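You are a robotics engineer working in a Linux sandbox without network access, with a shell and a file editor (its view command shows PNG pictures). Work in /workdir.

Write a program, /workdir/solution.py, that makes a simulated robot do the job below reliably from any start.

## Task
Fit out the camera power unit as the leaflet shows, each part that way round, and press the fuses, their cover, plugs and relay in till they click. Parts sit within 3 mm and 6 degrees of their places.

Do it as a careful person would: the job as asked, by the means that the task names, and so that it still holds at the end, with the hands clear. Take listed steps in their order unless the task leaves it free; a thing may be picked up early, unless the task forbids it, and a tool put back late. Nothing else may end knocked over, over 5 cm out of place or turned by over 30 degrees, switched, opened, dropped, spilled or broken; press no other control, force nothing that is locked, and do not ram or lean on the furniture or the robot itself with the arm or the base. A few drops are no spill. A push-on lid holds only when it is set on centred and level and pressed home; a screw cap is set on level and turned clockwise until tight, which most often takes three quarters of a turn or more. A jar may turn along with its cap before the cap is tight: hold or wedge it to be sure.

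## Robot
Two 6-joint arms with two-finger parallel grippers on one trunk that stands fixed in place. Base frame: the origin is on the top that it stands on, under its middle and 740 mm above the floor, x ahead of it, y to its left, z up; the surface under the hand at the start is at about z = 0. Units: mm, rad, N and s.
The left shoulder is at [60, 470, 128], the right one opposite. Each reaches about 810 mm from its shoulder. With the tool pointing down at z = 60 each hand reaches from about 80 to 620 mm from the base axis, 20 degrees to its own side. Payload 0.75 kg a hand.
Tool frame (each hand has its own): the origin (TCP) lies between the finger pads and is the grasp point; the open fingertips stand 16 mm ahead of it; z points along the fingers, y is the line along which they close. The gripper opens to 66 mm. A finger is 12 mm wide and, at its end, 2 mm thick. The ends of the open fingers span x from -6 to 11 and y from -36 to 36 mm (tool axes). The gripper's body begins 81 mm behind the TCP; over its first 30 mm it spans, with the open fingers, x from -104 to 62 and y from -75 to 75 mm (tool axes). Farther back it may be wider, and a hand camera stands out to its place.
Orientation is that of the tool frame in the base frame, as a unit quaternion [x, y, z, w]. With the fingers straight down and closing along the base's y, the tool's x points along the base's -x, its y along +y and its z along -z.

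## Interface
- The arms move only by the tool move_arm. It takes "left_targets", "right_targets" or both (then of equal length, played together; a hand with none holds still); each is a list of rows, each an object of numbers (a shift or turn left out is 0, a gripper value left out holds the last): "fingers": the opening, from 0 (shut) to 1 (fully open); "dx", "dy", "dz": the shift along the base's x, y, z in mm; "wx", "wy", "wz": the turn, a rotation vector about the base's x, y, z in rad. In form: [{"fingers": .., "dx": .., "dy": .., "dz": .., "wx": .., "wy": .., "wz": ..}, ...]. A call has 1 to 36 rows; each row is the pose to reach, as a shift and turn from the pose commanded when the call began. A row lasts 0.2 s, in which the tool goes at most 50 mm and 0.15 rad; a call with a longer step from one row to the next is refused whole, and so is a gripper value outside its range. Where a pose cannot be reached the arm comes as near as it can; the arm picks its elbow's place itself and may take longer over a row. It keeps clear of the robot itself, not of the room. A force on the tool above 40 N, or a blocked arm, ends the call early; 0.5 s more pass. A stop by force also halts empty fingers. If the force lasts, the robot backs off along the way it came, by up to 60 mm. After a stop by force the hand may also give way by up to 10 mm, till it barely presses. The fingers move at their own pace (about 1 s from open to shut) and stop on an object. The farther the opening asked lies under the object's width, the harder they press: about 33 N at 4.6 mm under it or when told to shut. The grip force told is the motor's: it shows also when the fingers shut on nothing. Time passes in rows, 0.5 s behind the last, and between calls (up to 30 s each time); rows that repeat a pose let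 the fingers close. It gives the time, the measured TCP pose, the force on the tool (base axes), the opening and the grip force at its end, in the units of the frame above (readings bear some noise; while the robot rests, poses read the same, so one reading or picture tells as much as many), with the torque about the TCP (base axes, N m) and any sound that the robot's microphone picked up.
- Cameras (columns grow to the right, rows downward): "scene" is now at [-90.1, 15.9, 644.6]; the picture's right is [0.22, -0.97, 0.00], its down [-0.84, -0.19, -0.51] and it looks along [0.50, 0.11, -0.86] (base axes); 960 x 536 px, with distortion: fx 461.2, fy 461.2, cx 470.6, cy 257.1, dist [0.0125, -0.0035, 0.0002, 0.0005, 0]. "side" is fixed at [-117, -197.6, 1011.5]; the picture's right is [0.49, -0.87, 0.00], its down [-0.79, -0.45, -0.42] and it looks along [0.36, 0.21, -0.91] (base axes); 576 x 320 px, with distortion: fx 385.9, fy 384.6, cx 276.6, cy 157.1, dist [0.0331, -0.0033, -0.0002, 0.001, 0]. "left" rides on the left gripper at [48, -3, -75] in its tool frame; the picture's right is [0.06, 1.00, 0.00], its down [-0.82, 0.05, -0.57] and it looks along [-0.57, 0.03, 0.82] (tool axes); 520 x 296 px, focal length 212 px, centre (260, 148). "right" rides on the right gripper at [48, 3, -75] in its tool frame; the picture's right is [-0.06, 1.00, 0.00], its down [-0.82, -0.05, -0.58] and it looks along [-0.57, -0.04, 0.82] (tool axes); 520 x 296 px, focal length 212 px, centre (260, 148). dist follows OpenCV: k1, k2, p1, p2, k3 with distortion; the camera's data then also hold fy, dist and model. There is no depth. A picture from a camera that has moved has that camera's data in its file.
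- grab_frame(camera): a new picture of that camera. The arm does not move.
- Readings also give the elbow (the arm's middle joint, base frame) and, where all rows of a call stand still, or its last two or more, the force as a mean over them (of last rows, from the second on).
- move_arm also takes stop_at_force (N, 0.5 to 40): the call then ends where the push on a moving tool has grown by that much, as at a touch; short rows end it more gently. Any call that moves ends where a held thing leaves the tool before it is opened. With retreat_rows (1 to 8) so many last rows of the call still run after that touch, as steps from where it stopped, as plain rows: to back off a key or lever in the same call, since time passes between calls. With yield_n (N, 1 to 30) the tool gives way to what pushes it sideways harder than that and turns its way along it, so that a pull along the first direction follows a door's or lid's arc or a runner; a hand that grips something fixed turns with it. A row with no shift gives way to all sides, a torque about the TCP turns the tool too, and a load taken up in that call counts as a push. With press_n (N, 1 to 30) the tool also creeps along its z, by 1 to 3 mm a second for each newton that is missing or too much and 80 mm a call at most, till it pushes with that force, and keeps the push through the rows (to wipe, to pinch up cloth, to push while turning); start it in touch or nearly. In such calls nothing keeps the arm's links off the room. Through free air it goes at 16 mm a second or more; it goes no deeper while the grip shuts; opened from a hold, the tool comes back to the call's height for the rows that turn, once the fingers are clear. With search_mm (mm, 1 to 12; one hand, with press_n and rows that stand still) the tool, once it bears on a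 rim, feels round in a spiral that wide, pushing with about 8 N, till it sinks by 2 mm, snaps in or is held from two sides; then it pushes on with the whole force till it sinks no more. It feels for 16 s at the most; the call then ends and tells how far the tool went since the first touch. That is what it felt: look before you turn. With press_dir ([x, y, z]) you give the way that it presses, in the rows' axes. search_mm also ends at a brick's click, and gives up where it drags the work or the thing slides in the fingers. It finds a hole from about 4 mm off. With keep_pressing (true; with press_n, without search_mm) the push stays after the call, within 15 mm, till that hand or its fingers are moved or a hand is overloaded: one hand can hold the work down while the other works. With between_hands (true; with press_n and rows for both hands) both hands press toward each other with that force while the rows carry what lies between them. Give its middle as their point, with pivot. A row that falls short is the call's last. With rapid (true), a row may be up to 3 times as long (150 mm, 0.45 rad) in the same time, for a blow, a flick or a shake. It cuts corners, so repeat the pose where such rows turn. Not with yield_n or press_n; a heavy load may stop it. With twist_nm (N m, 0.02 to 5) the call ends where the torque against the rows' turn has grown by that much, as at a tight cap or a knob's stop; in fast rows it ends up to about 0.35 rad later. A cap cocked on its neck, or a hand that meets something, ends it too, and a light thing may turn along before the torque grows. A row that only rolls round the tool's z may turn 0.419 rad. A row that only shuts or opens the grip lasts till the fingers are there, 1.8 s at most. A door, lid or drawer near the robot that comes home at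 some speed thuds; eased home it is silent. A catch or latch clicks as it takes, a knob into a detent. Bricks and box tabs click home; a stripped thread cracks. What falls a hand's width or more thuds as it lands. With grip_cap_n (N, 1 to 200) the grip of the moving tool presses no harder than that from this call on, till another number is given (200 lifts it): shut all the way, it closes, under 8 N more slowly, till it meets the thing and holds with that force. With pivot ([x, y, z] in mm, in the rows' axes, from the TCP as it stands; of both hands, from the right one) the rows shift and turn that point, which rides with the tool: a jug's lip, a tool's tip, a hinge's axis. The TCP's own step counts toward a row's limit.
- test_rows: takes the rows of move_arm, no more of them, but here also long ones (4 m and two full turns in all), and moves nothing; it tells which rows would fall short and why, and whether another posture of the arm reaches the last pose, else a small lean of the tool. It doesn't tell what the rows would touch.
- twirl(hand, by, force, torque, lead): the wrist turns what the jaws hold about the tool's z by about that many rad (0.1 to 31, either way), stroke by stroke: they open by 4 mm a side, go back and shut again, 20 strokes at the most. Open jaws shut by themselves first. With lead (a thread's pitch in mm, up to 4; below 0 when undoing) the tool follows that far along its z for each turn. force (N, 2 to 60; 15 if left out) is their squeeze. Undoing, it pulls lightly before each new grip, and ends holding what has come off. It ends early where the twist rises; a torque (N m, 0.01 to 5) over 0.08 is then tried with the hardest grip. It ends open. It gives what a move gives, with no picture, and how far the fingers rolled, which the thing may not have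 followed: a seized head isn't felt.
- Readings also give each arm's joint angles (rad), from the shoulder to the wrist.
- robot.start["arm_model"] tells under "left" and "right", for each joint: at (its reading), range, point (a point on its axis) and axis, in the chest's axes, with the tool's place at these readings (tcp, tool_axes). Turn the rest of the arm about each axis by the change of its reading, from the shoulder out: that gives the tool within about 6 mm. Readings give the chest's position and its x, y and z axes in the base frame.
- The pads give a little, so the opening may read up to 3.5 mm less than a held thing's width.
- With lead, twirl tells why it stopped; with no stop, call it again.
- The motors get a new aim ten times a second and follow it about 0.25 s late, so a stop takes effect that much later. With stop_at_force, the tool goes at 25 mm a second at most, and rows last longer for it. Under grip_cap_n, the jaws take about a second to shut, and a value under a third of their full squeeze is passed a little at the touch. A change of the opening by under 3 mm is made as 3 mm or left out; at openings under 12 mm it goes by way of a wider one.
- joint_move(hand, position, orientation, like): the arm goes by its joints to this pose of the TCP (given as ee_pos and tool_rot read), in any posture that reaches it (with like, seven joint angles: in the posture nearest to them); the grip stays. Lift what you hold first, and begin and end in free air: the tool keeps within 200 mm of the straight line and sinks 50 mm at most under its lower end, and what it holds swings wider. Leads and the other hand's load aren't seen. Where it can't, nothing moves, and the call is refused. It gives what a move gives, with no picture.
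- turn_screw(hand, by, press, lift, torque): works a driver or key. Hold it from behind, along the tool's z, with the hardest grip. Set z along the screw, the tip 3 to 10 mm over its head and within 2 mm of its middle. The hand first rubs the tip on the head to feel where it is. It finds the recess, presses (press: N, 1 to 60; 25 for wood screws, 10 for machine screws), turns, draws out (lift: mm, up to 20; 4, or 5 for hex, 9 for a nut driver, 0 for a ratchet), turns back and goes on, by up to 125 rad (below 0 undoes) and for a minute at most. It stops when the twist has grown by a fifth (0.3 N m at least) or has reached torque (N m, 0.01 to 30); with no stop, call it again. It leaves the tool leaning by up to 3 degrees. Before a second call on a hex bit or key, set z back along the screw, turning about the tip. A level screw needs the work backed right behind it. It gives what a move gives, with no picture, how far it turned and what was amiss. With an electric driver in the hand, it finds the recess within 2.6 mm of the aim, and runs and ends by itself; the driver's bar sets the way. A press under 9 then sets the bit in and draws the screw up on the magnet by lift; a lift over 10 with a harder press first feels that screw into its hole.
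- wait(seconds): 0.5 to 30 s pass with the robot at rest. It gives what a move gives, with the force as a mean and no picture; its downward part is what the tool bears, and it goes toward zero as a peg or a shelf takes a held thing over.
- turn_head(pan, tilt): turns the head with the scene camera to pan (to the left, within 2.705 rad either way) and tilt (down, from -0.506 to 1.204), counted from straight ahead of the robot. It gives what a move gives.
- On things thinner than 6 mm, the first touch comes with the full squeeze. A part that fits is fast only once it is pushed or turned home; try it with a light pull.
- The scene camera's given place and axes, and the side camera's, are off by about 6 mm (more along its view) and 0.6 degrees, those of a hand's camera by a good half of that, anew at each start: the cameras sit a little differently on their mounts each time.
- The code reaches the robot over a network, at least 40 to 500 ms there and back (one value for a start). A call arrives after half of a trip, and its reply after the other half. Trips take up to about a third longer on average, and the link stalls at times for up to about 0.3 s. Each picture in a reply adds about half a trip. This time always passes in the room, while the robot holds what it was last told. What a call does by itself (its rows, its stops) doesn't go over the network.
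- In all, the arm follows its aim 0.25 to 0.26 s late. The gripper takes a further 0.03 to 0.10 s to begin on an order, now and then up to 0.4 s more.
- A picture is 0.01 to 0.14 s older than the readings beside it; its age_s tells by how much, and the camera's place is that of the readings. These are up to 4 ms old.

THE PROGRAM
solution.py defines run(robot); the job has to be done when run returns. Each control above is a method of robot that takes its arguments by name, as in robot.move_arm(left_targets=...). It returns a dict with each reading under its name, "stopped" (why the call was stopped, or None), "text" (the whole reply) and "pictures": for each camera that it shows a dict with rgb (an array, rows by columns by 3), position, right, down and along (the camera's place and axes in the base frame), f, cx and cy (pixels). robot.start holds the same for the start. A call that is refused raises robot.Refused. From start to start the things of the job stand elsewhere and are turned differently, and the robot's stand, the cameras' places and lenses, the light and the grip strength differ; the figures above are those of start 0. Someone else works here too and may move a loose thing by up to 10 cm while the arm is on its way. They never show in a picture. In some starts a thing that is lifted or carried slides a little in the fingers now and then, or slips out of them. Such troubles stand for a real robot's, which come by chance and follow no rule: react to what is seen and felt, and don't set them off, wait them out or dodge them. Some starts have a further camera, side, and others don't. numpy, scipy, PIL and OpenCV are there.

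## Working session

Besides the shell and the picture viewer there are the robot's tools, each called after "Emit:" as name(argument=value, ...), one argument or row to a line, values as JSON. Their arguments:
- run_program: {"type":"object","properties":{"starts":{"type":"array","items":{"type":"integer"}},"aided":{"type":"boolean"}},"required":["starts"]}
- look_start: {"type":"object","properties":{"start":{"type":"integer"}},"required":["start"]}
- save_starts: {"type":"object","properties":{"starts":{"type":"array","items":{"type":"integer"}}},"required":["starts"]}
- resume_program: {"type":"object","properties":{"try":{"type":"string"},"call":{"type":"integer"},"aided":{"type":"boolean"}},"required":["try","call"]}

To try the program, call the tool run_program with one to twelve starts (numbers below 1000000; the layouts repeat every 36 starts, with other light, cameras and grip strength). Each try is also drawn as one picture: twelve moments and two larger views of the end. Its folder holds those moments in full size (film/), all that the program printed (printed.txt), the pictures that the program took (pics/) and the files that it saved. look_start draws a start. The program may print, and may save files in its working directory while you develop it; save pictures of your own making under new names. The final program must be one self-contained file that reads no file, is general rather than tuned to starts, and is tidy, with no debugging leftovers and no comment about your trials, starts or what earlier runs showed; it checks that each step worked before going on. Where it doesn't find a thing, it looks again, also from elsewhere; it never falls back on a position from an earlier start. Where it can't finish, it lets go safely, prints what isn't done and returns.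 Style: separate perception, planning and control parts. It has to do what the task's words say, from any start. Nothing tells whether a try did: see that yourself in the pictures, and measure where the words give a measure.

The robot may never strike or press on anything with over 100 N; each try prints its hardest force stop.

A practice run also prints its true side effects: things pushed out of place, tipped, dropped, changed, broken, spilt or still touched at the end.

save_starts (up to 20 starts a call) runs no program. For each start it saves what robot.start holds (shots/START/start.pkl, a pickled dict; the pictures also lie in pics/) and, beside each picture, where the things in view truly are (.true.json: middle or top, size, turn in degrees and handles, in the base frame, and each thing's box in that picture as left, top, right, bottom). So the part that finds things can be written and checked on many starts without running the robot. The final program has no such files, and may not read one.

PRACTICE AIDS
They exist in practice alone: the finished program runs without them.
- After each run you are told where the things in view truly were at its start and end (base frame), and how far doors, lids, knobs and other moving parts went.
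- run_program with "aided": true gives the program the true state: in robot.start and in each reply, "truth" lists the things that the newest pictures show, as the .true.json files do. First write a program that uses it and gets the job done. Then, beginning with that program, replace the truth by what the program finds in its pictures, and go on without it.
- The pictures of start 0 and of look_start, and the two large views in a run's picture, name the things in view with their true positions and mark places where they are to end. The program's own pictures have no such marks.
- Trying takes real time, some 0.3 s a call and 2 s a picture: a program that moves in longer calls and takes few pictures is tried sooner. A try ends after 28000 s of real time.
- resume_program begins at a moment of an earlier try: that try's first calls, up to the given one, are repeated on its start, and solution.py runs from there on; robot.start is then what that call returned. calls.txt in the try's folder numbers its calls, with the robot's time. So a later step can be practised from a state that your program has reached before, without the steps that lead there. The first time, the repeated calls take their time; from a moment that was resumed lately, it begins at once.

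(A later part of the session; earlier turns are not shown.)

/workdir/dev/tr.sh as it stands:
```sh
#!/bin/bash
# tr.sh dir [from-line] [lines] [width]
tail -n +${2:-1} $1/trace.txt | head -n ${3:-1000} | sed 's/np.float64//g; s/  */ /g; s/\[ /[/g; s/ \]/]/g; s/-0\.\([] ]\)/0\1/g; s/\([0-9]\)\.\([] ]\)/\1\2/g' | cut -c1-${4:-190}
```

```bash
cd /workdir && cat src/70_job.py
```

```text
# ======================================================================================
# The job
# ======================================================================================

ATTEMPTS = 8


class Job:
    """Takes the leaflet's steps in their order, and checks each before the next."""

    def __init__(self, robot):
        self.scene = Scene()
        self.cell = Cell(robot, self.scene)
        self.left, self.hold = self.cell.arms["left"], None

    def run(self):
        for parts in (self.scene.parts[:self.scene.parts.index(self.scene.cover)], self.scene.parts):
            for _ in range(3):
                if not all(part.done or self.attempt(self.fit, part) for part in parts):
                    return
                for part in self.scene.within_reach():
                    self.attempt(self.check, part)
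                if all(part.done for part in parts):
                    break
            else:
                return

    def attempt(self, step, *arguments):
        for _ in range(ATTEMPTS):
            try:
                step(*arguments)
                return True
            except (Trouble, self.cell.robot.Refused) as trouble:
                trace("TROUBLE", trouble)  #dev
                self.get_clear()
        return False

    def finish(self):
        self.get_clear()
        for side in self.cell.arms:
            self.attempt(self.cell.park, side)
        missing = [part.kind.name for part in self.scene.parts if not part.done]
        print("Not done: " + ", ".join(missing) if missing else "All parts are fitted.")

    def get_clear(self):
        """After trouble: puts back what is held, and takes the hands out of touch."""
        try:
            if self.hold is not None:
                self.hold.arm.set_gap(0)
                if self.hold.arm.gap > 2:
                    self.hold.arm.rise(max(5.0, 45 - self.hold.pose[2, 3]))
                    self.put(self.hold.origin)
        except (Trouble, self.cell.robot.Refused):
            pass
        if self.hold is not None:
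            self.hold.part.last_seen = apply(self.hold.pose, self.hold.part.shape.centre)
            self.let_go()
        for arm in self.cell.arms.values():
            if arm.pose[2, 3] < 70:
                arm.rise(70 - arm.pose[2, 3])

    def fit(self, part):
        checkpoint("fit " + part.kind.name, self)  #dev
        if not part.seated:
            self.find(part)
            for _ in range(4):
                move = self.choose(part)
                self.pick(part, move)
                if move.place is None:
                    self.insert()
                    break
                self.put(move.place)
            else:
                raise Trouble("it can't be brought into a hold that fits")
        self.secure(part)

    def check(self, part):
        checkpoint("check " + part.kind.name, self)  #dev
        if part.seated:
            self.secure(part)

    # Finding

    def find(self, part):
        """Gets a rough pose of the part: from the head, else by going over the table with the hands."""
        self.cell.survey()
        if self.scene.chassis.pose is None:
            raise Trouble("the chassis is not in sight")
        self.cell.calibrate("left")
        for place in self.hiding_places(part) if part.pose is None else ():
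            side = "left" if place[1] > -80 else "right"
            self.cell.calibrate(side)
            try:
                overview = Overview(self.cell.view(side, place, 230))
            except Trouble:
                continue
            keep("search " + part.kind.name, overview.picture)  #dev
            allowed = self.scene.open_cells(overview, [self.scene.chassis])
            part.pose = find_parts(overview, [part], allowed, self.scene.missed, 0.5).get(part)
            if part.pose is not None:
                break
        if part.pose is None:
            raise Trouble("it is nowhere to be seen")

    def hiding_places(self, part):
        places = [] if part.last_seen is None else [part.last_seen]
        places += [thing.centre for thing in self.scene.stand()] + [self.scene.chassis.centre]
        rows = [(x, y, 0) for row, y in enumerate(range(540, -400, -170)) for x in (110, 280, 450)[::(-1) ** row]]
        return [np.r_[place[:2], 10.0] for place in places + rows]

    def choose(self, part):
        """Measures the part with the hand that is to take it, and plans that move."""
        planners, chassis = self.cell.planners, self.scene.chassis
        side = "left" if any(picks(planners["left"], "left", part, part.pose, False)) else None
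        side = side or ("left" if part.centre[1] > -40 else "right")
        self.locate(side, part)
        move = next_move(planners, ["left", "right"], part, chassis.pose)
        if move is not None and move.side != side:
            self.locate(move.side, part)
            move = next_move(planners, [move.side], part, chassis.pose)
        if move is None:
            raise Trouble("there is no way to take it")
        return move

    def locate(self, side, part):
        """Measures a part's pose from two sides, and from a third where its two ends are hard to tell apart."""
        self.cell.calibrate(side)
        kind, centre, pictures = part.kind, part.centre, []
        part.last_seen = centre
        while len(pictures) < 3:
            pictures.append(self.cell.view(side, centre, 145 if kind.small else 205, pictures, [part]))
            if len(pictures) > 1:
                score, lead, fit = recognise(pictures, kind, centre, 16)
                tint = np.mean([colour_match(picture, kind, fit.pose) for picture in pictures])
                trace("located", kind.name, side, "score", score, "lead", lead, "tint", tint, fit.share, fit.count, apply(fit.pose, part.shape.centre), fit.pose[2, :3], "was", centre)  #dev
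                if score > 0.5 and lead > 0.04:
                    break
        for picture in pictures: keep("look " + kind.name, picture, [(kind.name, fit.pose)])  #dev
        if score < 0.4 or fit.share < 0.45 or tint < 0.03:
            self.scene.missed.append((kind, centre))
            raise Trouble("it is not where it seemed to be")
        part.pose, part.doubt = fit.pose, 0.0
        self.scene.sight_neighbours(pictures, part)

    # Taking and laying down

    def pick(self, part, move):
        arm, grip, shape = self.cell.arms[move.side], move.grip, part.kind.fine
        trace("pick", part.kind.name, move.side, "cost", move.cost, "gap", move.gap, "depth", grip.depth, "width", grip.width, (part.pose @ grip.pose)[:3, 2], "staged" if move.place is not None else "")  #dev
        self.cell.travel(move.side, shift(z=grip.depth + 14) @ part.pose @ grip.pose, move.gap)
        picture = arm.look()
        fit = fit_closely(picture, shape, part.pose, [1.5, 1.5, 0.3], 0.015, picture.pose[:3, :3])
        trace("  above", fit.share, step_between(part.pose, fit.pose) * D, "ev", evidence(picture, shape, fit.pose))  #dev
        keep("above " + part.kind.name, picture, [(part.kind.name, fit.pose)])  #dev
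        if evidence(picture, shape, fit.pose) < 0.3:
            raise Trouble("it is no longer there")
        part.pose, goal = fit.pose, fit.pose @ grip.pose
        for height in (grip.depth + 3, 2.5, -0.7, -1.2, -2.0):
            if not arm.move(shift(z=height) @ goal, 6, free=height > 0):
                raise Trouble("the hand met something on its way down")
            if height < 0 and step_between(goal, arm.pose)[2] < 0.2 * grip.depth:
                break
        off = step_between(np.eye(4), inverse(goal) @ arm.pose)
        trace("  down", height, step_between(goal, arm.pose) * D, arm.force)  #dev
        if step_between(goal, arm.pose)[2] > 0.5 * grip.depth:
            raise Trouble("the fingers do not get down beside it")
        grasp = grip.pose @ shift(off[0], 0, off[2]) @ turn(1, off[4])
        self.hold = hold = Hold(arm, part, grip, part.pose, grasp, grasp)
        arm.set_gap(0)
        trace("  shut", arm.gap, step_between(goal, arm.pose) * D)  #dev
        if not hold.firm():
            self.let_go()
            raise Trouble("the fingers did not shut on it as they should")
        part.seated = part.clicked = False
        arm.move(shift(z=22) @ goal, 6)
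        self.regard(1.0)
        hold.grasp = hold.tool

    def regard(self, doubt):
        """Looks at the held part and notes how it sits in the fingers; gives the picture."""
        hold = self.hold
        if not hold.firm():
            raise Trouble("it has slipped out")
        picture = hold.arm.look(hold.grip.width + 2.5)
        downs = np.unique([[0, 0, -1], (-hold.pose[:3, :3] @ hold.origin[2, :3]).round(1)], axis=0)
        hold.part.pose, slid = fit_held(picture, hold.arm.pose, hold.part.kind.fine, hold.grasp, doubt, downs)
        hold.tool = inverse(hold.part.pose) @ hold.arm.pose
        trace("  held", hold.arm.gap, "SLID" if slid else "", step_between(inverse(hold.grasp), inverse(hold.tool)) * D, "ev", evidence(picture, hold.part.kind.fine, hold.part.pose))  #dev
        keep("held " + hold.part.kind.name, picture, [(hold.part.kind.name, hold.part.pose)], tool=hold.arm.pose, gap=hold.arm.gap, grasp=hold.grasp, doubt=doubt, chassis=self.scene.chassis.pose)  #dev
        if slid:
            hold.grasp = hold.tool
        return picture

    def put(self, place):
        hold = self.hold
        self.cell.travel(hold.arm.side, shift(z=14) @ place @ hold.tool, None, hold)
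        self.regard(0.7)
        for height in (3, -0.7):
            hold.arm.move(shift(z=height) @ place @ hold.tool, 5, free=height > 0)
        hold.part.pose = place
        self.let_go()

    def let_go(self):
        hold, self.hold = self.hold, None
        hold.arm.set_gap(min(FULL_GAP, max(hold.arm.gap, hold.grip.width) + 9))
        hold.arm.rise(hold.grip.depth + 18, 6)

    # Fitting

    def insert(self):
        """Sets the held part into its seat, and lets it go once it is caught there."""
        hold, arm, chassis = self.hold, self.left, self.scene.chassis
        part, kind = hold.part, hold.part.kind
        way = best_seat(self.cell.planners["left"], part, chassis.pose, hold.tool, hold.grip.width)[0]
        if way is None:
            raise Trouble("held like this, it does not go into its seat")
        part.seat = seats_of(part, np.eye(4))[way]

        def goal(height):
            return shift(z=height) @ chassis.pose @ part.seat @ hold.tool

        def aim_anew():
            if not self.scene.sight_chassis(self.regard(0.5)):
                raise Trouble("the chassis is not where it was")
            trace("  off seat", off() * D, arm.force, truth_note(self, part))  #dev

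        def off():
            return step_between(goal(0), arm.pose)

        def caught():
            return off()[2] < kind.entry + 0.35 * (kind.rim - kind.entry) or self.hear(part)

        self.cell.travel("left", goal(kind.rim + 14), None, hold)
        checkpoint("insert " + kind.name, self)  #dev
        for _ in range(4):
            aim_anew()
            arm.move(goal(kind.rim + 6), 4)
            aim_anew()
            for height in kind.rim + np.array([3, 2, 1, 0.5]):
                if arm.move(goal(height), 4) and np.linalg.norm(off()[:2]) < 0.6:
                    break
            trace("  lined up", height, off() * D)  #dev
            for height in np.arange(kind.rim - 2, kind.entry - 3, -2.5):
                if not arm.move(goal(height), 3, free=False) or off()[2] > height + 3.5:
                    break
            trace("  lowered", height, off() * D, arm.force)  #dev
            if not kind.thin and not caught():
                arm.feel_in(10 if kind.clicks else 6)
            if kind.clicks and off()[2] < kind.rim - 1.5:
                self.bear_down(part, shift(z=off()[2]) @ goal(0), 12)
            aim_anew()
            if caught():
                arm.push(arm.pose, 3)
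                part.seated = True
                return self.let_go()
            arm.rise(kind.rim + 12 - off()[2], 4)
        raise Trouble("it does not find its way into its seat")

    def hear(self, part):
        """Whether the part at hand has clicked in. After a pop no part is trusted to be fast."""
        while self.left.sounds:
            sound = self.left.sounds.pop(0)
            for other in self.scene.within_reach() if sound == "pop" else ():
                other.clicked = False
            part.clicked |= sound == "snap"
        return part.clicked

    def bear_down(self, part, pose, most):
        """Pushes harder and harder, up to this force, till the part clicks."""
        clicked = self.hear(part)
        for force in range(4, most + 1, 4):
            going = self.left.push(pose, force)
            trace("  push", force, step_between(pose, self.left.pose) * D, self.left.force)  #dev
            if not going or self.left.force[2] > 36 or (self.hear(part) and not clicked):
                break

    def inspect(self, part):
        """Measures a part in the chassis; gives its step from its seat, or None if it doesn't show there."""
        picture = self.left.look()
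        if not self.scene.sight_chassis(picture):
            raise Trouble("the chassis is not where it was")
        seat, shape = self.scene.chassis.pose @ part.seat, part.kind.fine
        picture = picture.without([other for other in self.scene.within_reach() if hides(other, part, picture)])
        poses = [fit_closely(picture, shape, shift(z=height) @ seat, [1, 1, 3], 0.03).pose for height in (0, 3, 6, 9)]
        scores = [evidence(picture, shape, pose) for pose in poses]
        part.pose = poses[int(np.argmax(scores))]
        trace("  inspect", part.kind.name, step_between(seat, part.pose) * D, "ev", (100 * np.array(scores)).astype(int), truth_note(self, part))  #dev
        keep("inspect " + part.kind.name, picture, [(part.kind.name, part.pose), ("chassis", self.scene.chassis.pose)])  #dev
        return step_between(seat, part.pose) if max(scores) > 0.35 else None

    def secure(self, part):
        """Checks a part that was let go in its seat, and presses it till it is fast; takes it out again if it won't be."""
        seat, kind = self.scene.chassis.pose @ part.seat, part.kind
        tool, gap = pressing_tool(self.cell.planners["left"], part, seat, self.left.q)
        self.cell.travel("left", shift(z=26) @ seat @ tool, FULL_GAP)
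        for presses in range(3):
            off = self.inspect(part)
            if off is None:
                part.seated, part.done, part.last_seen = False, False, part.centre
                raise Trouble("it is not in its seat")
            fast = not kind.clicks or (self.hear(part) and (presses or part.done)) or (presses == 2 and off[2] < 1.3)
            if fast and off[2] < 2.8:
                part.clicked, part.done = kind.clicks, True
                return
            if kind.clicks and presses < 2:
                self.press(part, tool, gap, max(0.0, off[2]))
        part.done = False
        self.refit(part)

    def press(self, part, tool, gap, above):
        arm, goal = self.left, self.scene.chassis.pose @ part.seat @ tool
        arm.move(shift(z=above + 12) @ goal, 6)
        arm.set_gap(gap)
        for height in (above + 6, above + 2, above):
            arm.move(shift(z=height) @ goal, 4, free=height > above)
        self.bear_down(part, goal, 12 if self.hear(part) else 28)
        arm.rise(26 - step_between(goal, arm.pose)[2], 6)
        arm.set_gap(FULL_GAP)

    def refit(self, part):
        """Lifts a part that sits badly, and sets it in once more."""
        move = fitting_move(self.cell.planners["left"], part, part.pose, self.scene.chassis.pose)
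        if move is not None:
            self.pick(part, move)
            self.insert()
        raise Trouble("it did not sit right")


def hides(other, part, picture):
    """Whether one part stands between the camera and another."""
    eye = picture.pose[:3, 3]
    rays = (apply(part.pose, part.shape.corners) - eye) @ other.pose[:3, :3]
    return other is not part and (other.shape.cast(apply(inverse(other.pose), eye), rays)[0] < 1).any()


def run(robot):
    robot = Counted(robot)  #dev
    job = Job(robot)
    job = resumed(job)  #dev
    try:
        job.run()
    finally:
        job.finish()
```

Emit:
run_program(
  starts=[3,4,5,8],
  aided=true,
)

```text
start 3: the program ran to its end; ended at 1174 s after 488 calls; force stops 0; side effects: none; picture: runs/023_start3/film.png
truly, at the start (base frame, mm): supply module middle [82.0, 257.0, 17.0], turned 82.0 degrees; backup battery middle [358.0, 322.0, 26.0], turned -169.0 degrees; purple fuse middle [172.0, -57.0, 3.0], turned 153.0 degrees; pink fuse middle [455.0, -65.0, 3.0], turned 19.0 degrees; orange fuse middle [381.0, -78.0, 3.0], turned 49.0 degrees; red fuse middle [183.0, -131.0, 3.0], turned 74.0 degrees; output plug middle [146.0, -182.0, 6.0], turned 43.0 degrees; output plug middle [473.0, -109.0, 6.0], turned -3.0 degrees; output plug middle [524.0, -217.0, 6.0], turned -114.0 degrees; output plug middle [485.0, 172.0, 6.0], turned 3.0 degrees; blue relay middle [382.0, -135.0, 14.0], turned 104.0 degrees; fuse cover middle [335.0, 417.0, 14.0], turned -11.0 degrees; fuse stand middle [278.0, -145.0, 8.0], turned -90.0 degrees; leaflet middle [617.0, 177.0, 133.0], turned -91.0 degrees; power unit chassis middle [313.0, 100.0, 11.0], turned -90.0 degrees; sealing ring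 middle [380.0, -376.0, 18.0], turned -90.0 degrees
truly, at the end (base frame, mm): supply module middle [370.0, 159.0, 23.0], turned -90.0 degrees; backup battery middle [369.0, 41.0, 32.0], turned -90.0 degrees; purple fuse middle [297.0, 191.0, 23.0], turned -92.0 degrees; pink fuse middle [297.0, 157.0, 22.0], turned -90.0 degrees; orange fuse middle [297.0, 123.0, 22.0], turned 91.0 degrees; red fuse middle [183.0, -131.0, 3.0], turned 74.0 degrees; output plug middle [146.0, -182.0, 6.0], turned 43.0 degrees; output plug middle [473.0, -109.0, 6.0], turned -3.0 degrees; output plug middle [524.0, -217.0, 6.0], turned -114.0 degrees; output plug middle [485.0, 172.0, 6.0], turned 3.0 degrees; blue relay middle [382.0, -135.0, 14.0], turned 104.0 degrees; fuse cover middle [335.0, 417.0, 14.0], turned -11.0 degrees; power board middle [296.0, -464.0, 21.0], turned -90.0 degrees; diode ring middle [380.0, -464.0, 19.0], turned -90.0 degrees; sensor board middle [296.0, -376.0, 23.0], turned -90.0 degrees; ribbed parts board middle [338.0, -420.0, 8.0], turned -90.0 degrees
Not done: red fuse, fuse cover, plug, plug, plug, plug, relay

start 4: the program ran to its end; ended at 1815 s after 853 calls; force stops 1, the hardest at 40 N; side effects: none; picture: runs/023_start4/film.png
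truly, at the start (base frame, mm): supply module middle [267.0, 350.0, 17.0], turned 27.0 degrees; backup battery middle [55.0, 124.0, 26.0], turned 117.0 degrees; purple fuse middle [339.0, -102.0, 3.0], turned -79.0 degrees; pink fuse middle [427.0, 155.0, 3.0], turned -83.0 degrees; orange fuse middle [397.0, 76.0, 3.0], turned 127.0 degrees; red fuse middle [134.0, -180.0, 3.0], turned 135.0 degrees; output plug middle [443.0, 36.0, 6.0], turned -140.0 degrees; output plug middle [352.0, -204.0, 6.0], turned 83.0 degrees; output plug middle [88.0, 34.0, 6.0], turned -93.0 degrees; output plug middle [143.0, -244.0, 6.0], turned 93.0 degrees; blue relay middle [459.0, -114.0, 14.0], turned -27.0 degrees; fuse cover middle [408.0, 355.0, 14.0], turned -133.0 degrees; fuse stand middle [228.0, -95.0, 8.0], turned -90.0 degrees; power unit chassis middle [263.0, 150.0, 11.0], turned -90.0 degrees; leaflet middle [577.0, 146.0, 133.0], turned -90.0 degrees; sealing ring middle [330.0, -326.0, 18.0], turned -90.0 degrees
truly, at the end (base frame, mm): supply module middle [319.0, 211.0, 23.0], turned -90.0 degrees; backup battery middle [318.0, 91.0, 32.0], turned -90.0 degrees; purple fuse middle [247.0, 241.0, 22.0], turned 91.0 degrees; pink fuse middle [247.0, 207.0, 22.0], turned -89.0 degrees; orange fuse middle [247.0, 173.0, 22.0], turned 91.0 degrees; red fuse middle [247.0, 139.0, 23.0], turned 91.0 degrees; output plug middle [197.0, 207.0, 24.0], turned 89.0 degrees; output plug middle [197.0, 173.0, 24.0], turned 90.0 degrees; output plug middle [197.0, 139.0, 24.0], turned 89.0 degrees; output plug middle [197.0, 241.0, 24.0], turned 89.0 degrees; blue relay middle [230.0, 74.0, 32.0], turned 180.0 degrees; fuse cover middle [247.0, 190.0, 24.0], turned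 90.0 degrees; diode ring middle [330.0, -414.0, 19.0], turned -90.0 degrees; power board middle [246.0, -414.0, 21.0], turned -90.0 degrees; ribbed parts board middle [288.0, -370.0, 8.0], turned -90.0 degrees; sealing ring middle [330.0, -326.0, 18.0], turned -90.0 degrees
All parts are fitted.

start 5: the program ran to its end; ended at 592 s after 184 calls; force stops 0; side effects: none; picture: runs/023_start5/film.png
truly, at the start (base frame, mm): supply module middle [69.0, 294.0, 17.0], turned 138.0 degrees; backup battery middle [303.0, 410.0, 26.0], turned -122.0 degrees; purple fuse middle [298.0, 21.0, 9.0], turned -48.0 degrees; pink fuse middle [286.0, -111.0, 9.0], turned -175.0 degrees; orange fuse middle [101.0, 15.0, 3.0], turned 167.0 degrees; red fuse middle [450.0, -33.0, 3.0], turned -8.0 degrees; output plug middle [453.0, 380.0, 6.0], turned 34.0 degrees; output plug middle [159.0, 253.0, 6.0], turned 24.0 degrees; output plug middle [60.0, -78.0, 6.0], turned 65.0 degrees; output plug middle [425.0, 10.0, 6.0], turned 171.0 degrees; blue relay middle [470.0, 87.0, 14.0], turned 113.0 degrees; fuse cover middle [386.0, 535.0, 14.0], turned -89.0 degrees; diode ring middle [380.0, -364.0, 19.0], turned -90.0 degrees; power board middle [296.0, -364.0, 21.0], turned -90.0 degrees; ribbed parts board middle [338.0, -320.0, 8.0], turned -90.0 degrees; tail cap middle [403.0, -655.0, 39.0], turned -78.0 degrees
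truly, at the end (base frame, mm): supply module middle [369.0, 260.0, 23.0], turned -90.0 degrees; backup battery middle [369.0, 141.0, 32.0], turned -90.0 degrees; purple fuse middle [298.0, 21.0, 9.0], turned -48.0 degrees; pink fuse middle [286.0, -111.0, 9.0], turned -175.0 degrees; orange fuse middle [101.0, 15.0, 3.0], turned 167.0 degrees; red fuse middle [450.0, -33.0, 3.0], turned -8.0 degrees; output plug middle [453.0, 380.0, 6.0], turned 34.0 degrees; output plug middle [159.0, 253.0, 6.0], turned 24.0 degrees; output plug middle [60.0, -78.0, 6.0], turned 65.0 degrees; output plug middle [425.0, 10.0, 6.0], turned 171.0 degrees; blue relay middle [470.0, 87.0, 14.0], turned 113.0 degrees; fuse cover middle [386.0, 535.0, 14.0], turned -89.0 degrees; power board middle [296.0, -364.0, 21.0], turned -90.0 degrees; diode ring middle [380.0, -364.0, 19.0], turned -90.0 degrees; ribbed parts board middle [338.0, -320.0, 8.0], turned -90.0 degrees; sensor board middle [296.0, -276.0, 23.0], turned -90.0 degrees
Not done: purple fuse, pink fuse, orange fuse, red fuse, fuse cover, plug, plug, plug, plug, relay

start 8: the program ran to its end; ended at 1206 s after 383 calls; force stops 0; side effects: none; picture: runs/023_start8/film.png
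truly, at the start (base frame, mm): supply module middle [174.0, 308.0, 17.0], turned 161.0 degrees; backup battery middle [255.0, 427.0, 26.0], turned -123.0 degrees; purple fuse middle [138.0, -20.0, 3.0], turned 97.0 degrees; pink fuse middle [305.0, -275.0, 3.0], turned -3.0 degrees; orange fuse middle [375.0, -215.0, 3.0], turned -73.0 degrees; red fuse middle [175.0, 37.0, 3.0], turned 43.0 degrees; output plug middle [188.0, -216.0, 6.0], turned -170.0 degrees; output plug middle [447.0, -66.0, 6.0], turned 94.0 degrees; output plug middle [455.0, -122.0, 6.0], turned -26.0 degrees; output plug middle [495.0, 87.0, 6.0], turned 19.0 degrees; blue relay middle [371.0, -296.0, 14.0], turned 68.0 degrees; fuse cover middle [478.0, 260.0, 14.0], turned 99.0 degrees; fuse stand middle [278.0, -145.0, 8.0], turned -90.0 degrees; sealing ring middle [380.0, -376.0, 18.0], turned -90.0 degrees; sensor board middle [296.0, -376.0, 23.0], turned -90.0 degrees; power unit chassis middle [313.0, 100.0, 11.0], turned -90.0 degrees
truly, at the end (base frame, mm): supply module middle [174.0, 308.0, 17.0], turned 161.0 degrees; backup battery middle [255.0, 427.0, 26.0], turned -123.0 degrees; purple fuse middle [138.0, -20.0, 3.0], turned 97.0 degrees; pink fuse middle [305.0, -275.0, 3.0], turned -3.0 degrees; orange fuse middle [375.0, -215.0, 3.0], turned -73.0 degrees; red fuse middle [175.0, 37.0, 3.0], turned 43.0 degrees; output plug middle [188.0, -216.0, 6.0], turned -170.0 degrees; output plug middle [447.0, -66.0, 6.0], turned 94.0 degrees; output plug middle [455.0, -122.0, 6.0], turned -26.0 degrees; output plug middle [495.0, 87.0, 6.0], turned 19.0 degrees; blue relay middle [371.0, -296.0, 14.0], turned 68.0 degrees; fuse cover middle [478.0, 260.0, 14.0],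 turned 99.0 degrees; power board middle [296.0, -464.0, 21.0], turned -90.0 degrees; diode ring middle [380.0, -464.0, 19.0], turned -90.0 degrees; sensor board middle [296.0, -376.0, 23.0], turned -90.0 degrees; ribbed parts board middle [338.0, -420.0, 8.0], turned -90.0 degrees
Not done: supply, battery, purple fuse, pink fuse, orange fuse, red fuse, fuse cover, plug, plug, plug, plug, relay
```

```bash
cd /workdir; for s in 3 5 8; do echo == $s; dev/tr.sh runs/023_start$s 1 2000 170 | grep 'TROUBLE\|SLID\|located' | tail -22; done
```

```text
== 3
 519 345 76 TROUBLE the fingers do not get down beside it
 532 353 77 located red fuse left score 0.66 lead 0.11 tint 0.93 0.76 37 [192.7 -125.7 2.3] [-1 0 0] was [191.9 -124.7 2.5]
 543 358 79 located red fuse right score 0.65 lead 0.05 tint 0.98 0.78 50 [192.8 -125.9 2.3] [-1 0 0] was [192.7 -125.7 2.3]
 551 365 82 TROUBLE the fingers do not get down beside it
 565 373 83 located red fuse left score 0.66 lead 0.11 tint 0.94 0.78 38 [192.8 -125.4 2.6] [-1 0 0] was [192.8 -124.7 2.5]
 575 378 85 located red fuse right score 0.65 lead 0.06 tint 0.98 0.81 52 [192.8 -125.8 2.4] [-1 0 0] was [192.8 -125.4 2.6]
 583 385 88 TROUBLE the fingers do not get down beside it
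 596 393 89 located red fuse left score 0.67 lead 0.11 tint 0.92 0.76 37 [192.8 -125.6 2.6] [-1 0 0] was [192.8 -124.7 2.5]
 607 398 91 located red fuse right score 0.66 lead 0.04 tint 0.98 0.75 49 [192.9 -125.8 2.3] [-1 0 0] was [192.8 -125.6 2.6]
 615 405 94 TROUBLE the fingers do not get down beside it
 628 413 95 located red fuse left score 0.68 lead 0.1 tint 0.91 0.75 39 [192.6 -125.5 2.6] [-1 0 0] was [192.8 -124.7 2.5]
 639 418 97 located red fuse right score 0.64 lead 0.05 tint 0.98 0.79 50 [192.7 -125.9 2.2] [-1 0 0] was [192.6 -125.5 2.6]
 647 425 100 TROUBLE the fingers do not get down beside it
 661 433 101 located red fuse left score 0.67 lead 0.09 tint 0.91 0.84 41 [192.7 -125.6 2.5] [-1 0 0] was [192.8 -124.7 2.5]
 672 438 103 located red fuse right score 0.66 lead 0.05 tint 0.97 0.83 52 [192.7 -125.9 1.9] [-1 0 0] was [192.7 -125.6 2.5]
 679 445 106 TROUBLE the fingers do not get down beside it
 693 453 107 located red fuse left score 0.66 lead 0.09 tint 0.94 0.76 37 [192.7 -125.5 2.8] [-1 0 0] was [191.9 -124.7 2.5]
 703 458 109 located red fuse right score 0.65 lead 0.04 tint 0.97 0.77 49 [192.8 -125.9 2.2] [-1 0 0] was [192.7 -125.5 2.8]
 710 465 112 TROUBLE the fingers do not get down beside it
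 723 473 113 located red fuse left score 0.66 lead 0.1 tint 0.89 0.76 37 [192.8 -125.6 2.6] [-1 0 0] was [191.9 -124.7 2.5]
 734 478 115 located red fuse right score 0.66 lead 0.06 tint 0.98 0.77 49 [192.8 -125.9 2.2] [-1 0 0] was [192.8 -125.6 2.6]
 741 485 118 TROUBLE the fingers do not get down beside it
== 5
 237 112 28 TROUBLE there is no way to take it
 258 120 29 located purple fuse left score 0.7 lead 0.03 tint 0.93 0.93 37 [301.4 23 8.7] [-1 0 0] was [305.6 23.6 2.5]
 262 122 29 located purple fuse left score 0.65 lead 0.02 tint 0.85 0.92 59 [301.4 23 8.7] [-1 0 0] was [305.6 23.6 2.5]
 263 122 32 TROUBLE there is no way to take it
 285 130 33 located purple fuse left score 0.7 lead 0.03 tint 0.94 1.0 40 [301.4 22.9 8.4] [-1 0 0] was [305.6 23.6 2.5]
 290 132 33 located purple fuse left score 0.64 lead 0.03 tint 0.86 0.95 61 [301.4 22.9 8.8] [-1 0 0] was [305.6 23.6 2.5]
 290 132 36 TROUBLE there is no way to take it
 308 140 37 located purple fuse left score 0.71 lead 0.03 tint 0.93 0.97 39 [301.3 22.8 8.8] [-1 0 0.1] was [305.6 23.6 2.5]
 312 142 37 located purple fuse left score 0.65 lead 0.02 tint 0.86 0.97 62 [301.4 22.8 9] [-1 0 0] was [305.6 23.6 2.5]
 313 142 40 TROUBLE there is no way to take it
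 331 150 41 located purple fuse left score 0.71 lead 0.03 tint 0.94 0.95 38 [301.5 23 8.6] [-1 0 0.1] was [305.6 23.6 2.5]
 335 152 41 located purple fuse left score 0.66 lead 0.03 tint 0.86 0.97 61 [301.4 22.9 8.8] [-1 0 0] was [305.6 23.6 2.5]
 335 152 44 TROUBLE there is no way to take it
 353 160 45 located purple fuse left score 0.7 lead 0.03 tint 0.94 0.95 39 [301.3 23 8.5] [-1 0 0] was [305.6 23.6 2.5]
 358 162 45 located purple fuse left score 0.65 lead 0.03 tint 0.86 0.95 59 [301.3 22.9 8.6] [-1 0 0] was [305.6 23.6 2.5]
 358 162 48 TROUBLE there is no way to take it
 377 170 49 located purple fuse left score 0.7 lead 0.02 tint 0.94 0.98 40 [301.2 23 8.7] [-1 0 0] was [305.6 23.6 2.5]
 381 172 49 located purple fuse left score 0.65 lead 0.02 tint 0.86 0.94 60 [301.2 22.9 8.7] [-1 0 0] was [305.6 23.6 2.5]
 382 172 52 TROUBLE there is no way to take it
 400 180 53 located purple fuse left score 0.68 lead 0.01 tint 0.91 1.0 42 [301.2 22.8 8.3] [-1 0 0] was [305.6 23.6 2.5]
 403 182 53 located purple fuse left score 0.63 lead 0.02 tint 0.85 0.98 62 [301.3 23 8.8] [-1 0 0] was [305.6 23.6 2.5]
 404 182 56 TROUBLE there is no way to take it
== 8
 78 31 2 located supply left score 0.42 lead 0.14 tint 0.72 0.81 174 [178.4 306.6 17.8] [0 0 1] was [179.9 306.4 16.8]
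 82 33 2 located supply left score 0.38 lead 0.12 tint 0.64 0.75 252 [178.4 306.6 17.8] [0 0 1] was [179.9 306.4 16.8]
 82 33 5 TROUBLE it is not where it seemed to be
 105 41 6 located supply left score 0.38 lead 0.17 tint 0.63 0.67 144 [178.3 306.3 17.7] [0 0 1] was [179.9 306.4 16.8]
 108 43 6 located supply left score 0.36 lead 0.13 tint 0.6 0.7 234 [178.3 306.4 17.7] [0 0 1] was [179.9 306.4 16.8]
 108 43 9 TROUBLE it is not where it seemed to be
 276 117 31 TROUBLE it is nowhere to be seen
 393 170 53 TROUBLE it is nowhere to be seen
 497 223 75 TROUBLE it is nowhere to be seen
 606 276 97 TROUBLE it is nowhere to be seen
 713 329 119 TROUBLE it is nowhere to be seen
 818 382 141 TROUBLE it is nowhere to be seen
```

```bash
cd /workdir && cat src/50_planning.py src/52_grips.py
```

```text
# ======================================================================================
# Planning
# ======================================================================================

FINGER_SECTIONS = np.array([[0.0, -2.6, 9.4, 1.8], [3.4, -2.6, 9.4, 2.0], [36.0, -14.5, 15.3, 17.6],
                            [52.0, -20.0, 22.0, 24.0], [71.0, -27.0, 30.0, 36.0], [97.0, -27.0, 30.0, 42.0]])
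TIP_CORNERS = np.array([[-2.6, 0.0, 16.0], [9.4, 0.0, 16.0]])
TIP = TIP_CORNERS.mean(0)


def finger_balls():
    """Balls (x, y, z, radius) that cover a finger, with y counted from its pad."""
    balls = []
    for back in (0, 3, 6, 9.5, 14, 19, 25, 33, 43, 55, 68, 83):
        low, high, thick = (np.interp(back, FINGER_SECTIONS[:, 0], column) for column in FINGER_SECTIONS.T[1:])
        balls += [(x, y, 16 - back, 0.06 * back) for x in np.linspace(low, high, 3) for y in (0, thick)]
    return np.array(balls)


def housing_balls():
    balls = [(0, 0, z, 38) for z in (-135, -165, -200)]
    for low, high in (((-22, -75, -111), (22, 75, -81)), ((-104, -21, -135), (-60, 21, -92)), ((26, -18, -100), (62, 18, -66))):
        axes = [np.linspace(start, end, int((end - start) / 19) + 2) for start, end in zip(low, high)]
        balls += [(*point, 4) for point in np.stack(np.meshgrid(*axes), -1).reshape(-1, 3)]
    return np.array(balls)


FINGER_BALLS, HOUSING_BALLS = finger_balls(), housing_balls()


def hand_balls(gap):
    fingers = FINGER_BALLS + [0, gap / 2, 0, 0]
    return np.vstack([fingers, fingers * [1, -1, 1, 1], HOUSING_BALLS])


def load_balls(shape, grip):
    """Balls that cover a held part, in the tool's frame."""
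    axes = [np.linspace(low, high, int((high - low) / 14) + 2) for low, high in shape.bounds.T]
    points = apply(inverse(grip), np.stack(np.meshgrid(*axes), -1).reshape(-1, 3))
    return np.c_[points, np.ones(len(points))]


def clearances(things, points, radii):
    """How far each ball keeps off the things, up to 30 mm."""
    least = np.full(len(points), 30.0)
    low, high = points.min(0) - 80, points.max(0) + 80
    for thing in things:
        corners = apply(thing.pose, thing.shape.corners)
        if np.all(corners.max(0) > low) and np.all(corners.min(0) < high):
            local, bounds = apply(inverse(thing.pose), points), thing.shape.bounds
            near = np.flatnonzero(np.maximum(bounds[0] - local, local - bounds[1]).max(1) - radii < 30 + thing.doubt)
            least[near] = np.minimum(least[near], thing.shape.distances(local[near]) - radii[near] - thing.doubt)
    return least


def strain(q):
    """A cost of a posture: it grows toward the joints' limits and a straight wrist or elbow, and is infinite beyond."""
    if q is None or q[4] < 0.25 or q[2] < 0.5 or np.any(abs(q - JOINT_LIMITS.mean(1)) > np.ptp(JOINT_LIMITS, axis=1) / 2 - 0.05):
        return np.inf
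    return 3 * max(0, 0.7 - q[4]) + 2 * max(0, 0.9 - q[2]) + 2 * max(0, q[2] - 2.6) + 2 * max(0, abs(q[5]) - 2.7)


def straight_path(kinematics, start, end, speed):
    """The joint readings along a straight move that starts and ends slowly; None where the arm can't follow."""
    step = step_between(start, end)
    rows = int(1.5 * max(np.linalg.norm(step[:3]), 300 * np.linalg.norm(step[3:])) / speed) + 1
    path = [kinematics.true_joints(moved(start, step * share)) for share in eased(rows)]
    if any(q is None for q in path) or (rows > 1 and abs(np.diff(path, axis=0)).max() > 0.6):
        return None
    return path


class Planner:
    """Finds postures and ways for one arm among the things on the table."""

    def __init__(self, kinematics, scene):
        self.kinematics, self.scene = kinematics, scene

    def clearance(self, path, balls, skip=()):
        """For each posture, how far the arm and these balls on its tool keep off the things, the table and itself."""
        things = self.scene.things(skip)
        points, own = [], []
        for q in path:
            frames = self.kinematics.frames(q)
            shoulder, elbow, wrist = frames[1][:3, 3], frames[2][:3, 3], frames[3][:3, 3]
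            hand = apply(self.kinematics.true_pose(q), balls[:, :3])
            bend = apply(frames[1], UPPER_ARM * [0, 0, 1])
            points.append(np.vstack([hand, np.linspace(elbow, wrist, 7), np.linspace(bend, shoulder, 6)[:3]]))
            upper_arm = np.linspace(elbow, shoulder, 8)[2:]
            own.append((np.linalg.norm(hand[:, None] - upper_arm, axis=2).min(1) - balls[:, 3]).min() - 48)
        points, radii = np.vstack(points), np.tile(np.r_[balls[:, 3], 45, np.full(6, 34), 45, 38, 34], len(path))
        least = np.minimum(clearances(things, points, radii), np.where(radii < 0.7, points[:, 2] + 4, points[:, 2] - radii))
        return np.minimum(least.reshape(len(path), -1).min(1), own)

    def posture(self, pose):
        q = self.kinematics.true_joints(pose)
        return q if strain(q) < np.inf else None

    def room_at(self, poses, gap, skip=()):
        """The least clearance of the hand at these poses; minus infinity where one is out of reach."""
        path = [self.posture(pose) for pose in poses]
        return -np.inf if any(q is None for q in path) else self.clearance(path, hand_balls(gap), skip).min()

    def _swing(self, start, end, speed):
        """From joints to joints, without sinking under the heights at the ends."""
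        ends = self.kinematics.true_pose(start), self.kinematics.true_pose(end)
        rows = int(1.5 * max(np.linalg.norm(ends[1][:3, 3] - ends[0][:3, 3]), 300 * abs(end - start).max()) / speed) + 1
        path = []
        for share in eased(rows):
            q = start + (end - start) * share
            pose = self.kinematics.true_pose(q)
            level = self.posture(shift(z=ends[0][2, 3] * (1 - share) + ends[1][2, 3] * share - pose[2, 3]) @ pose)
            path.append(q if level is None or abs(level - q).max() > 0.5 else level)
        return path

    def _ways(self, start, goal, speed):
        ends = self.kinematics.true_pose(start), self.kinematics.true_pose(goal)
        middle = (start + goal) / 2
        vias = [np.r_[middle[0] + aside, shoulder, elbow, 0, 1.5, middle[5]]
                for aside in (0, -0.35, 0.35) for shoulder, elbow in ((-0.1, 1.7), (-0.2, 1.3), (0.2, 1.1))]
        for via in [None] + vias:
            for height in (0, 50, 70, 90, 115, 150, 200, 260):
                tops = [shift(z=max(0, height - pose[2, 3])) @ pose for pose in ends]
                up = straight_path(self.kinematics, ends[0], tops[0], 0.7 * speed)
                down = straight_path(self.kinematics, tops[1], ends[1], 0.6 * speed)
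                over = self.posture(tops[1])
                if up is not None and down is not None and over is not None:
                    stops = [up[-1], over] if via is None else [up[-1], via, over]
                    yield up + [q for pair in zip(stops, stops[1:]) for q in self._swing(*pair, speed)] + down

    def route(self, start, pose, balls, margin, speed, skip=()):
        """The lowest way to a pose that keeps the margin, but for near its ends; None if there is none."""
        goal = self.posture(pose)
        if goal is None:
            return None
        at_ends = self.clearance([start, goal], balls, skip)
        for path in self._ways(start, goal, speed):
            fine = [q for before, after in zip([start] + path, path) for q in ((before + after) / 2, after)]
            tips = np.array([self.kinematics.true_pose(q)[:3, 3] for q in [start] + fine])
            gone = np.cumsum(np.linalg.norm(np.diff(tips, axis=0), axis=1))
            needed = np.minimum(np.minimum(at_ends[0] + 0.1 * gone, at_ends[1] + 0.1 * (gone[-1] - gone)) - 1.5, margin)
            if all(np.all(self.clearance(fine[first::4], balls, skip) >= needed[first::4]) for first in range(min(4, len(fine)))):
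                return path
        return None

    def views(self, point, distance, tilts=(-10, 0, 15), margin=14.0, skip=()):
        """Poses from which the camera sees a point past the fingers, with their joint readings."""
        mount = self.kinematics.mount
        sight = mount[:3, 3] + mount[:3, :3] @ unit(np.array([0, -0.08, 1.0])) * distance
        things, found = self.scene.things(skip), []
        for yaw in np.arange(12) * 30 * DEG:
            for tilt in tilts:
                pose = shift(*point) @ turn(2, yaw) @ turn(1, tilt * DEG) @ DOWN @ shift(*-sight)
                q = self.posture(pose)
                if q is not None and self.clearance([q], hand_balls(FULL_GAP))[0] > margin:
                    ray = np.linspace(point, apply(pose, mount[:3, 3]), 16)[1:]
                    found.append(View(pose, q, unit(ray[-1] - point), min(0, clearances(things, ray, np.full(15, 8.0)).min())))
        return found


@dataclass
class View:
    pose: np.ndarray
    q: np.ndarray
    toward: np.ndarray
    blocked: float


def best_view(views, q, earlier=()):
    """A view with nothing in the way, near the present posture and from another side than the earlier ones."""
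    def cost(view):
        alike = max((view.toward @ toward for toward in earlier), default=0.0)
        return strain(view.q) - 0.3 * view.blocked + 0.4 * abs(view.q - q).max() + 12 * max(0, alike - 0.72)
    return min(views, key=cost, default=None)


def spread_views(views, q, count):
    """So many views that differ most in their joints, in an order that keeps the ways short."""
    if not views:
        return []
    weights = np.array([3.0, 2.5, 2.5, 1.0, 1.3, 0.6])
    chosen = [min(views, key=lambda view: abs(view.q - q).max())]
    while len(chosen) < min(count, len(views)):
        chosen.append(max(views, key=lambda view: min(np.linalg.norm((view.q - other.q) * weights) for other in chosen)
                          - strain(view.q)))
    order = [chosen.pop(0)]
    while chosen:
        order.append(chosen.pop(int(np.argmin([abs(view.q - order[-1].q).max() for view in chosen]))))
    return order


@dataclass
class Grip:
    """A way to hold a part: the tool's pose in the part's frame, and the width between the pads."""
    pose: np.ndarray
    width: float
    depth: float
    cost: float
    fitting: bool


def grips_on(kind, pose):
    """The ways to hold a part that lies like this; with the fitting ones it can be put into its seat."""
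    low, high = kind.shape.low[0], kind.shape.high[0]
    centre = (low + high) / 2 if kind.small else kind.shape.centre
    upward = int(abs(pose[2, :3]).argmax())
    up = np.eye(3)[upward] * np.sign(pose[2, upward])
    grips = []
    for across in (axis for axis in range(3) if axis != upward and kind.shape.size[axis] < FULL_GAP - 8):
        width = kind.shape.size[across]
        for closing in (np.eye(3)[across], -np.eye(3)[across]):
            along = np.cross(closing, up)
            length, height = abs(along) @ (high - low), abs(up) @ (high - low)
            frame = make_pose(np.where(closing, kind.shape.centre, centre), np.c_[along, closing, up])
            awkward = 0.0 if across == 1 else 1.0 if across == 0 else 2.0 + 20 / height
            full = min(kind.grip_depth, height - 0.3)
            for depth in (full, 0.65 * full):
                tilts = [(tilt, -0.5 * depth * np.tan(tilt * DEG), up[2] > 0) for tilt in (0, -15, 15, -30, 30, 40)]
                if along[2] < 0:
                    tilts += [(tilt, 0.35 * full - length / 2, True) for tilt in (-50, -44)]
                for tilt, forward, fitting in tilts:
                    tool = turn(1, tilt * DEG) @ DOWN
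                    corners = apply(tool, TIP_CORNERS)
                    lowest = corners[corners[:, 2].argmin()]
                    anchor = lowest[0] if tilt < -40 else corners[:, 0].mean()
                    tool = shift(forward - anchor, 0, height / 2 - depth - lowest[2]) @ tool
                    lean = 0.1 * (tilt + 50) if tilt < -40 else abs(tilt) / 25
                    grips.append(Grip(frame @ tool, width, depth, awkward + lean + 2 * (depth < full), fitting))
    return sorted(grips, key=lambda grip: grip.cost)


def opening_for(planner, part, pose, grip):
    """The widest useful opening with which the hand comes down over the part unhindered, and its clearance."""
    tool = pose @ grip.pose
    best = (-np.inf, 0.0)
    for slack in (7.0, 4.0, 2.5):
        gap = min(grip.width + 2 * slack, FULL_GAP)
        room = planner.room_at([tool, shift(z=grip.depth + 8) @ tool], gap, [part])
        best = max(best, (min(room, 1.5), gap))
        if room > 1.5 or room < -6:
            break
    return best[::-1]


def seats_of(part, chassis):
    return [chassis @ part.seat @ turn(2, 2 * np.pi * way / part.kind.ways_round) for way in range(part.kind.ways_round)]


def best_seat(planner, part, chassis, held, width):
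    """Which way round a part held like this goes into its seat best, and the cost of that."""
    options = []
    for way, seat in enumerate(seats_of(part, chassis)):
        tool = seat @ held
        poses = [shift(z=height) @ tool for height in (part.kind.entry, part.kind.rim + 20)]
        room = planner.room_at(poses, min(width + 8, FULL_GAP), [part])
        if room > -0.5:
            options.append((strain(planner.posture(poses[0])) + max(0, 1 - room / 2), way))
    return min(options, default=(np.inf, None))[::-1]


@dataclass
class Move:
    """One handling of a part: into its seat, or, where it has a place, onto the table."""
    side: str
    grip: Grip
    gap: float
    cost: float
    place: np.ndarray = None


def picks(planner, side, part, pose, fitting):
    """The moves that can begin on a part at this pose, about the cheapest first."""
    for grip in grips_on(part.kind, pose):
        q = planner.posture(pose @ grip.pose)
        if q is not None and (grip.fitting or not fitting):
            gap, room = opening_for(planner, part, pose, grip)
            if room > -2.5:
                yield Move(side, grip, gap, grip.cost + strain(q) + 2 * (1.5 - room) + max(0, 14 + grip.width - gap) / 8)


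def fitting_move(planner, part, pose, chassis):
    """The best way for the left hand to take the part from this pose straight into its seat."""
    best = None
    for move in picks(planner, "left", part, pose, True):
        if best is not None and move.grip.cost >= best.cost:
            break
        move.cost += best_seat(planner, part, chassis, move.grip.pose, move.grip.width)[1]
        if move.cost < (np.inf if best is None else best.cost):
            best = move
    return best


def free_spots(things, part, chassis):
    """Places on the table with room round them; the roomy ones near the chassis and between the arms come first."""
    spots = np.mgrid[120:441:20, -220:421:20, 5:6].reshape(3, -1).T.astype(float)
    room = clearances(things, spots, np.full(len(spots), np.linalg.norm(part.shape.size) / 2 + 18))
    costs = np.linalg.norm(spots - (chassis[:3, 3] + [-60, -90, 0]), axis=1) - 6 * room
    return spots[room > 0][np.argsort(costs[room > 0])] * [1, 1, 0]


def staging_move(planners, sides, part, chassis):
    """A move that lays the part down where the left hand can take it for its seat, or at least can take it."""
    moves = [move for side in sides for move in picks(planners[side], side, part, part.pose, False)]
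    moves = sorted((move for move in moves if move.grip.cost < 8), key=lambda move: move.cost)[:6]
    if not moves:
        return None
    upward = int(abs(part.pose[2, :3]).argmax())
    up = np.eye(3)[upward] * np.sign(part.pose[2, upward])
    flat = resting(part.shape, make_pose(rotation=Rotation.align_vectors([[0, 0, 1]], [up])[0].as_matrix()))
    spots, left = free_spots(planners["left"].scene.things([part]), part, chassis), planners["left"]
    for final in (True, False):
        best = None
        for rank, spot in enumerate(spots):
            for yaw in np.arange(12) * 30 * DEG:
                place = shift(*spot) @ turn(2, yaw) @ flat
                able = [move for move in moves if (final or move.side == "right")
                        and planners[move.side].posture(place @ move.grip.pose) is not None]
                if not able:
                    continue
                onward = fitting_move(left, part, place, chassis) if final else next(picks(left, "left", part, place, False), None)
                for move in able if onward else ():
                    planner = planners[move.side]
                    cost = move.cost + onward.cost + strain(planner.posture(place @ move.grip.pose)) + 0.01 * rank
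                    if (best is None or cost < best.cost) and opening_for(planner, part, place, move.grip)[1] >= 1.5:
                        best = Move(move.side, move.grip, move.gap, cost, place)
            if best is not None and best.cost - moves[0].cost < 1.0 + 0.05 * rank:
                break
        if best is not None:
            return best
    return None


def next_move(planners, sides, part, chassis):
    """The part's next handling by one of these hands: straight into its seat if that is easy, else by way of the table."""
    move = fitting_move(planners["left"], part, part.pose, chassis) if "left" in sides else None
    if move is None or move.cost > 3:
        return staging_move(planners, sides, part, chassis) or move
    return move


def pressing_tool(planner, part, seat, q):
    """The tool's pose in the part's frame, and its opening, with both fingertips side by side on the part's top."""
    lengthwise = turn(2, 0.0 if part.shape.size[1] >= part.shape.size[0] else np.pi / 2)
    gap = min(0.45 * part.shape.size[:2].max(), 50.0)

    def cost(tool):
        joints = planner.posture(seat @ tool)
        if joints is None:
            return np.inf
        return strain(joints) + 0.2 * abs(joints - q).max() + max(0, 3 - planner.room_at([seat @ tool], gap, [part]))

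    return min((shift(z=part.shape.size[2]) @ lengthwise @ turn(2, yaw) @ DOWN @ shift(*-TIP) for yaw in (0, np.pi)), key=cost), gap
```

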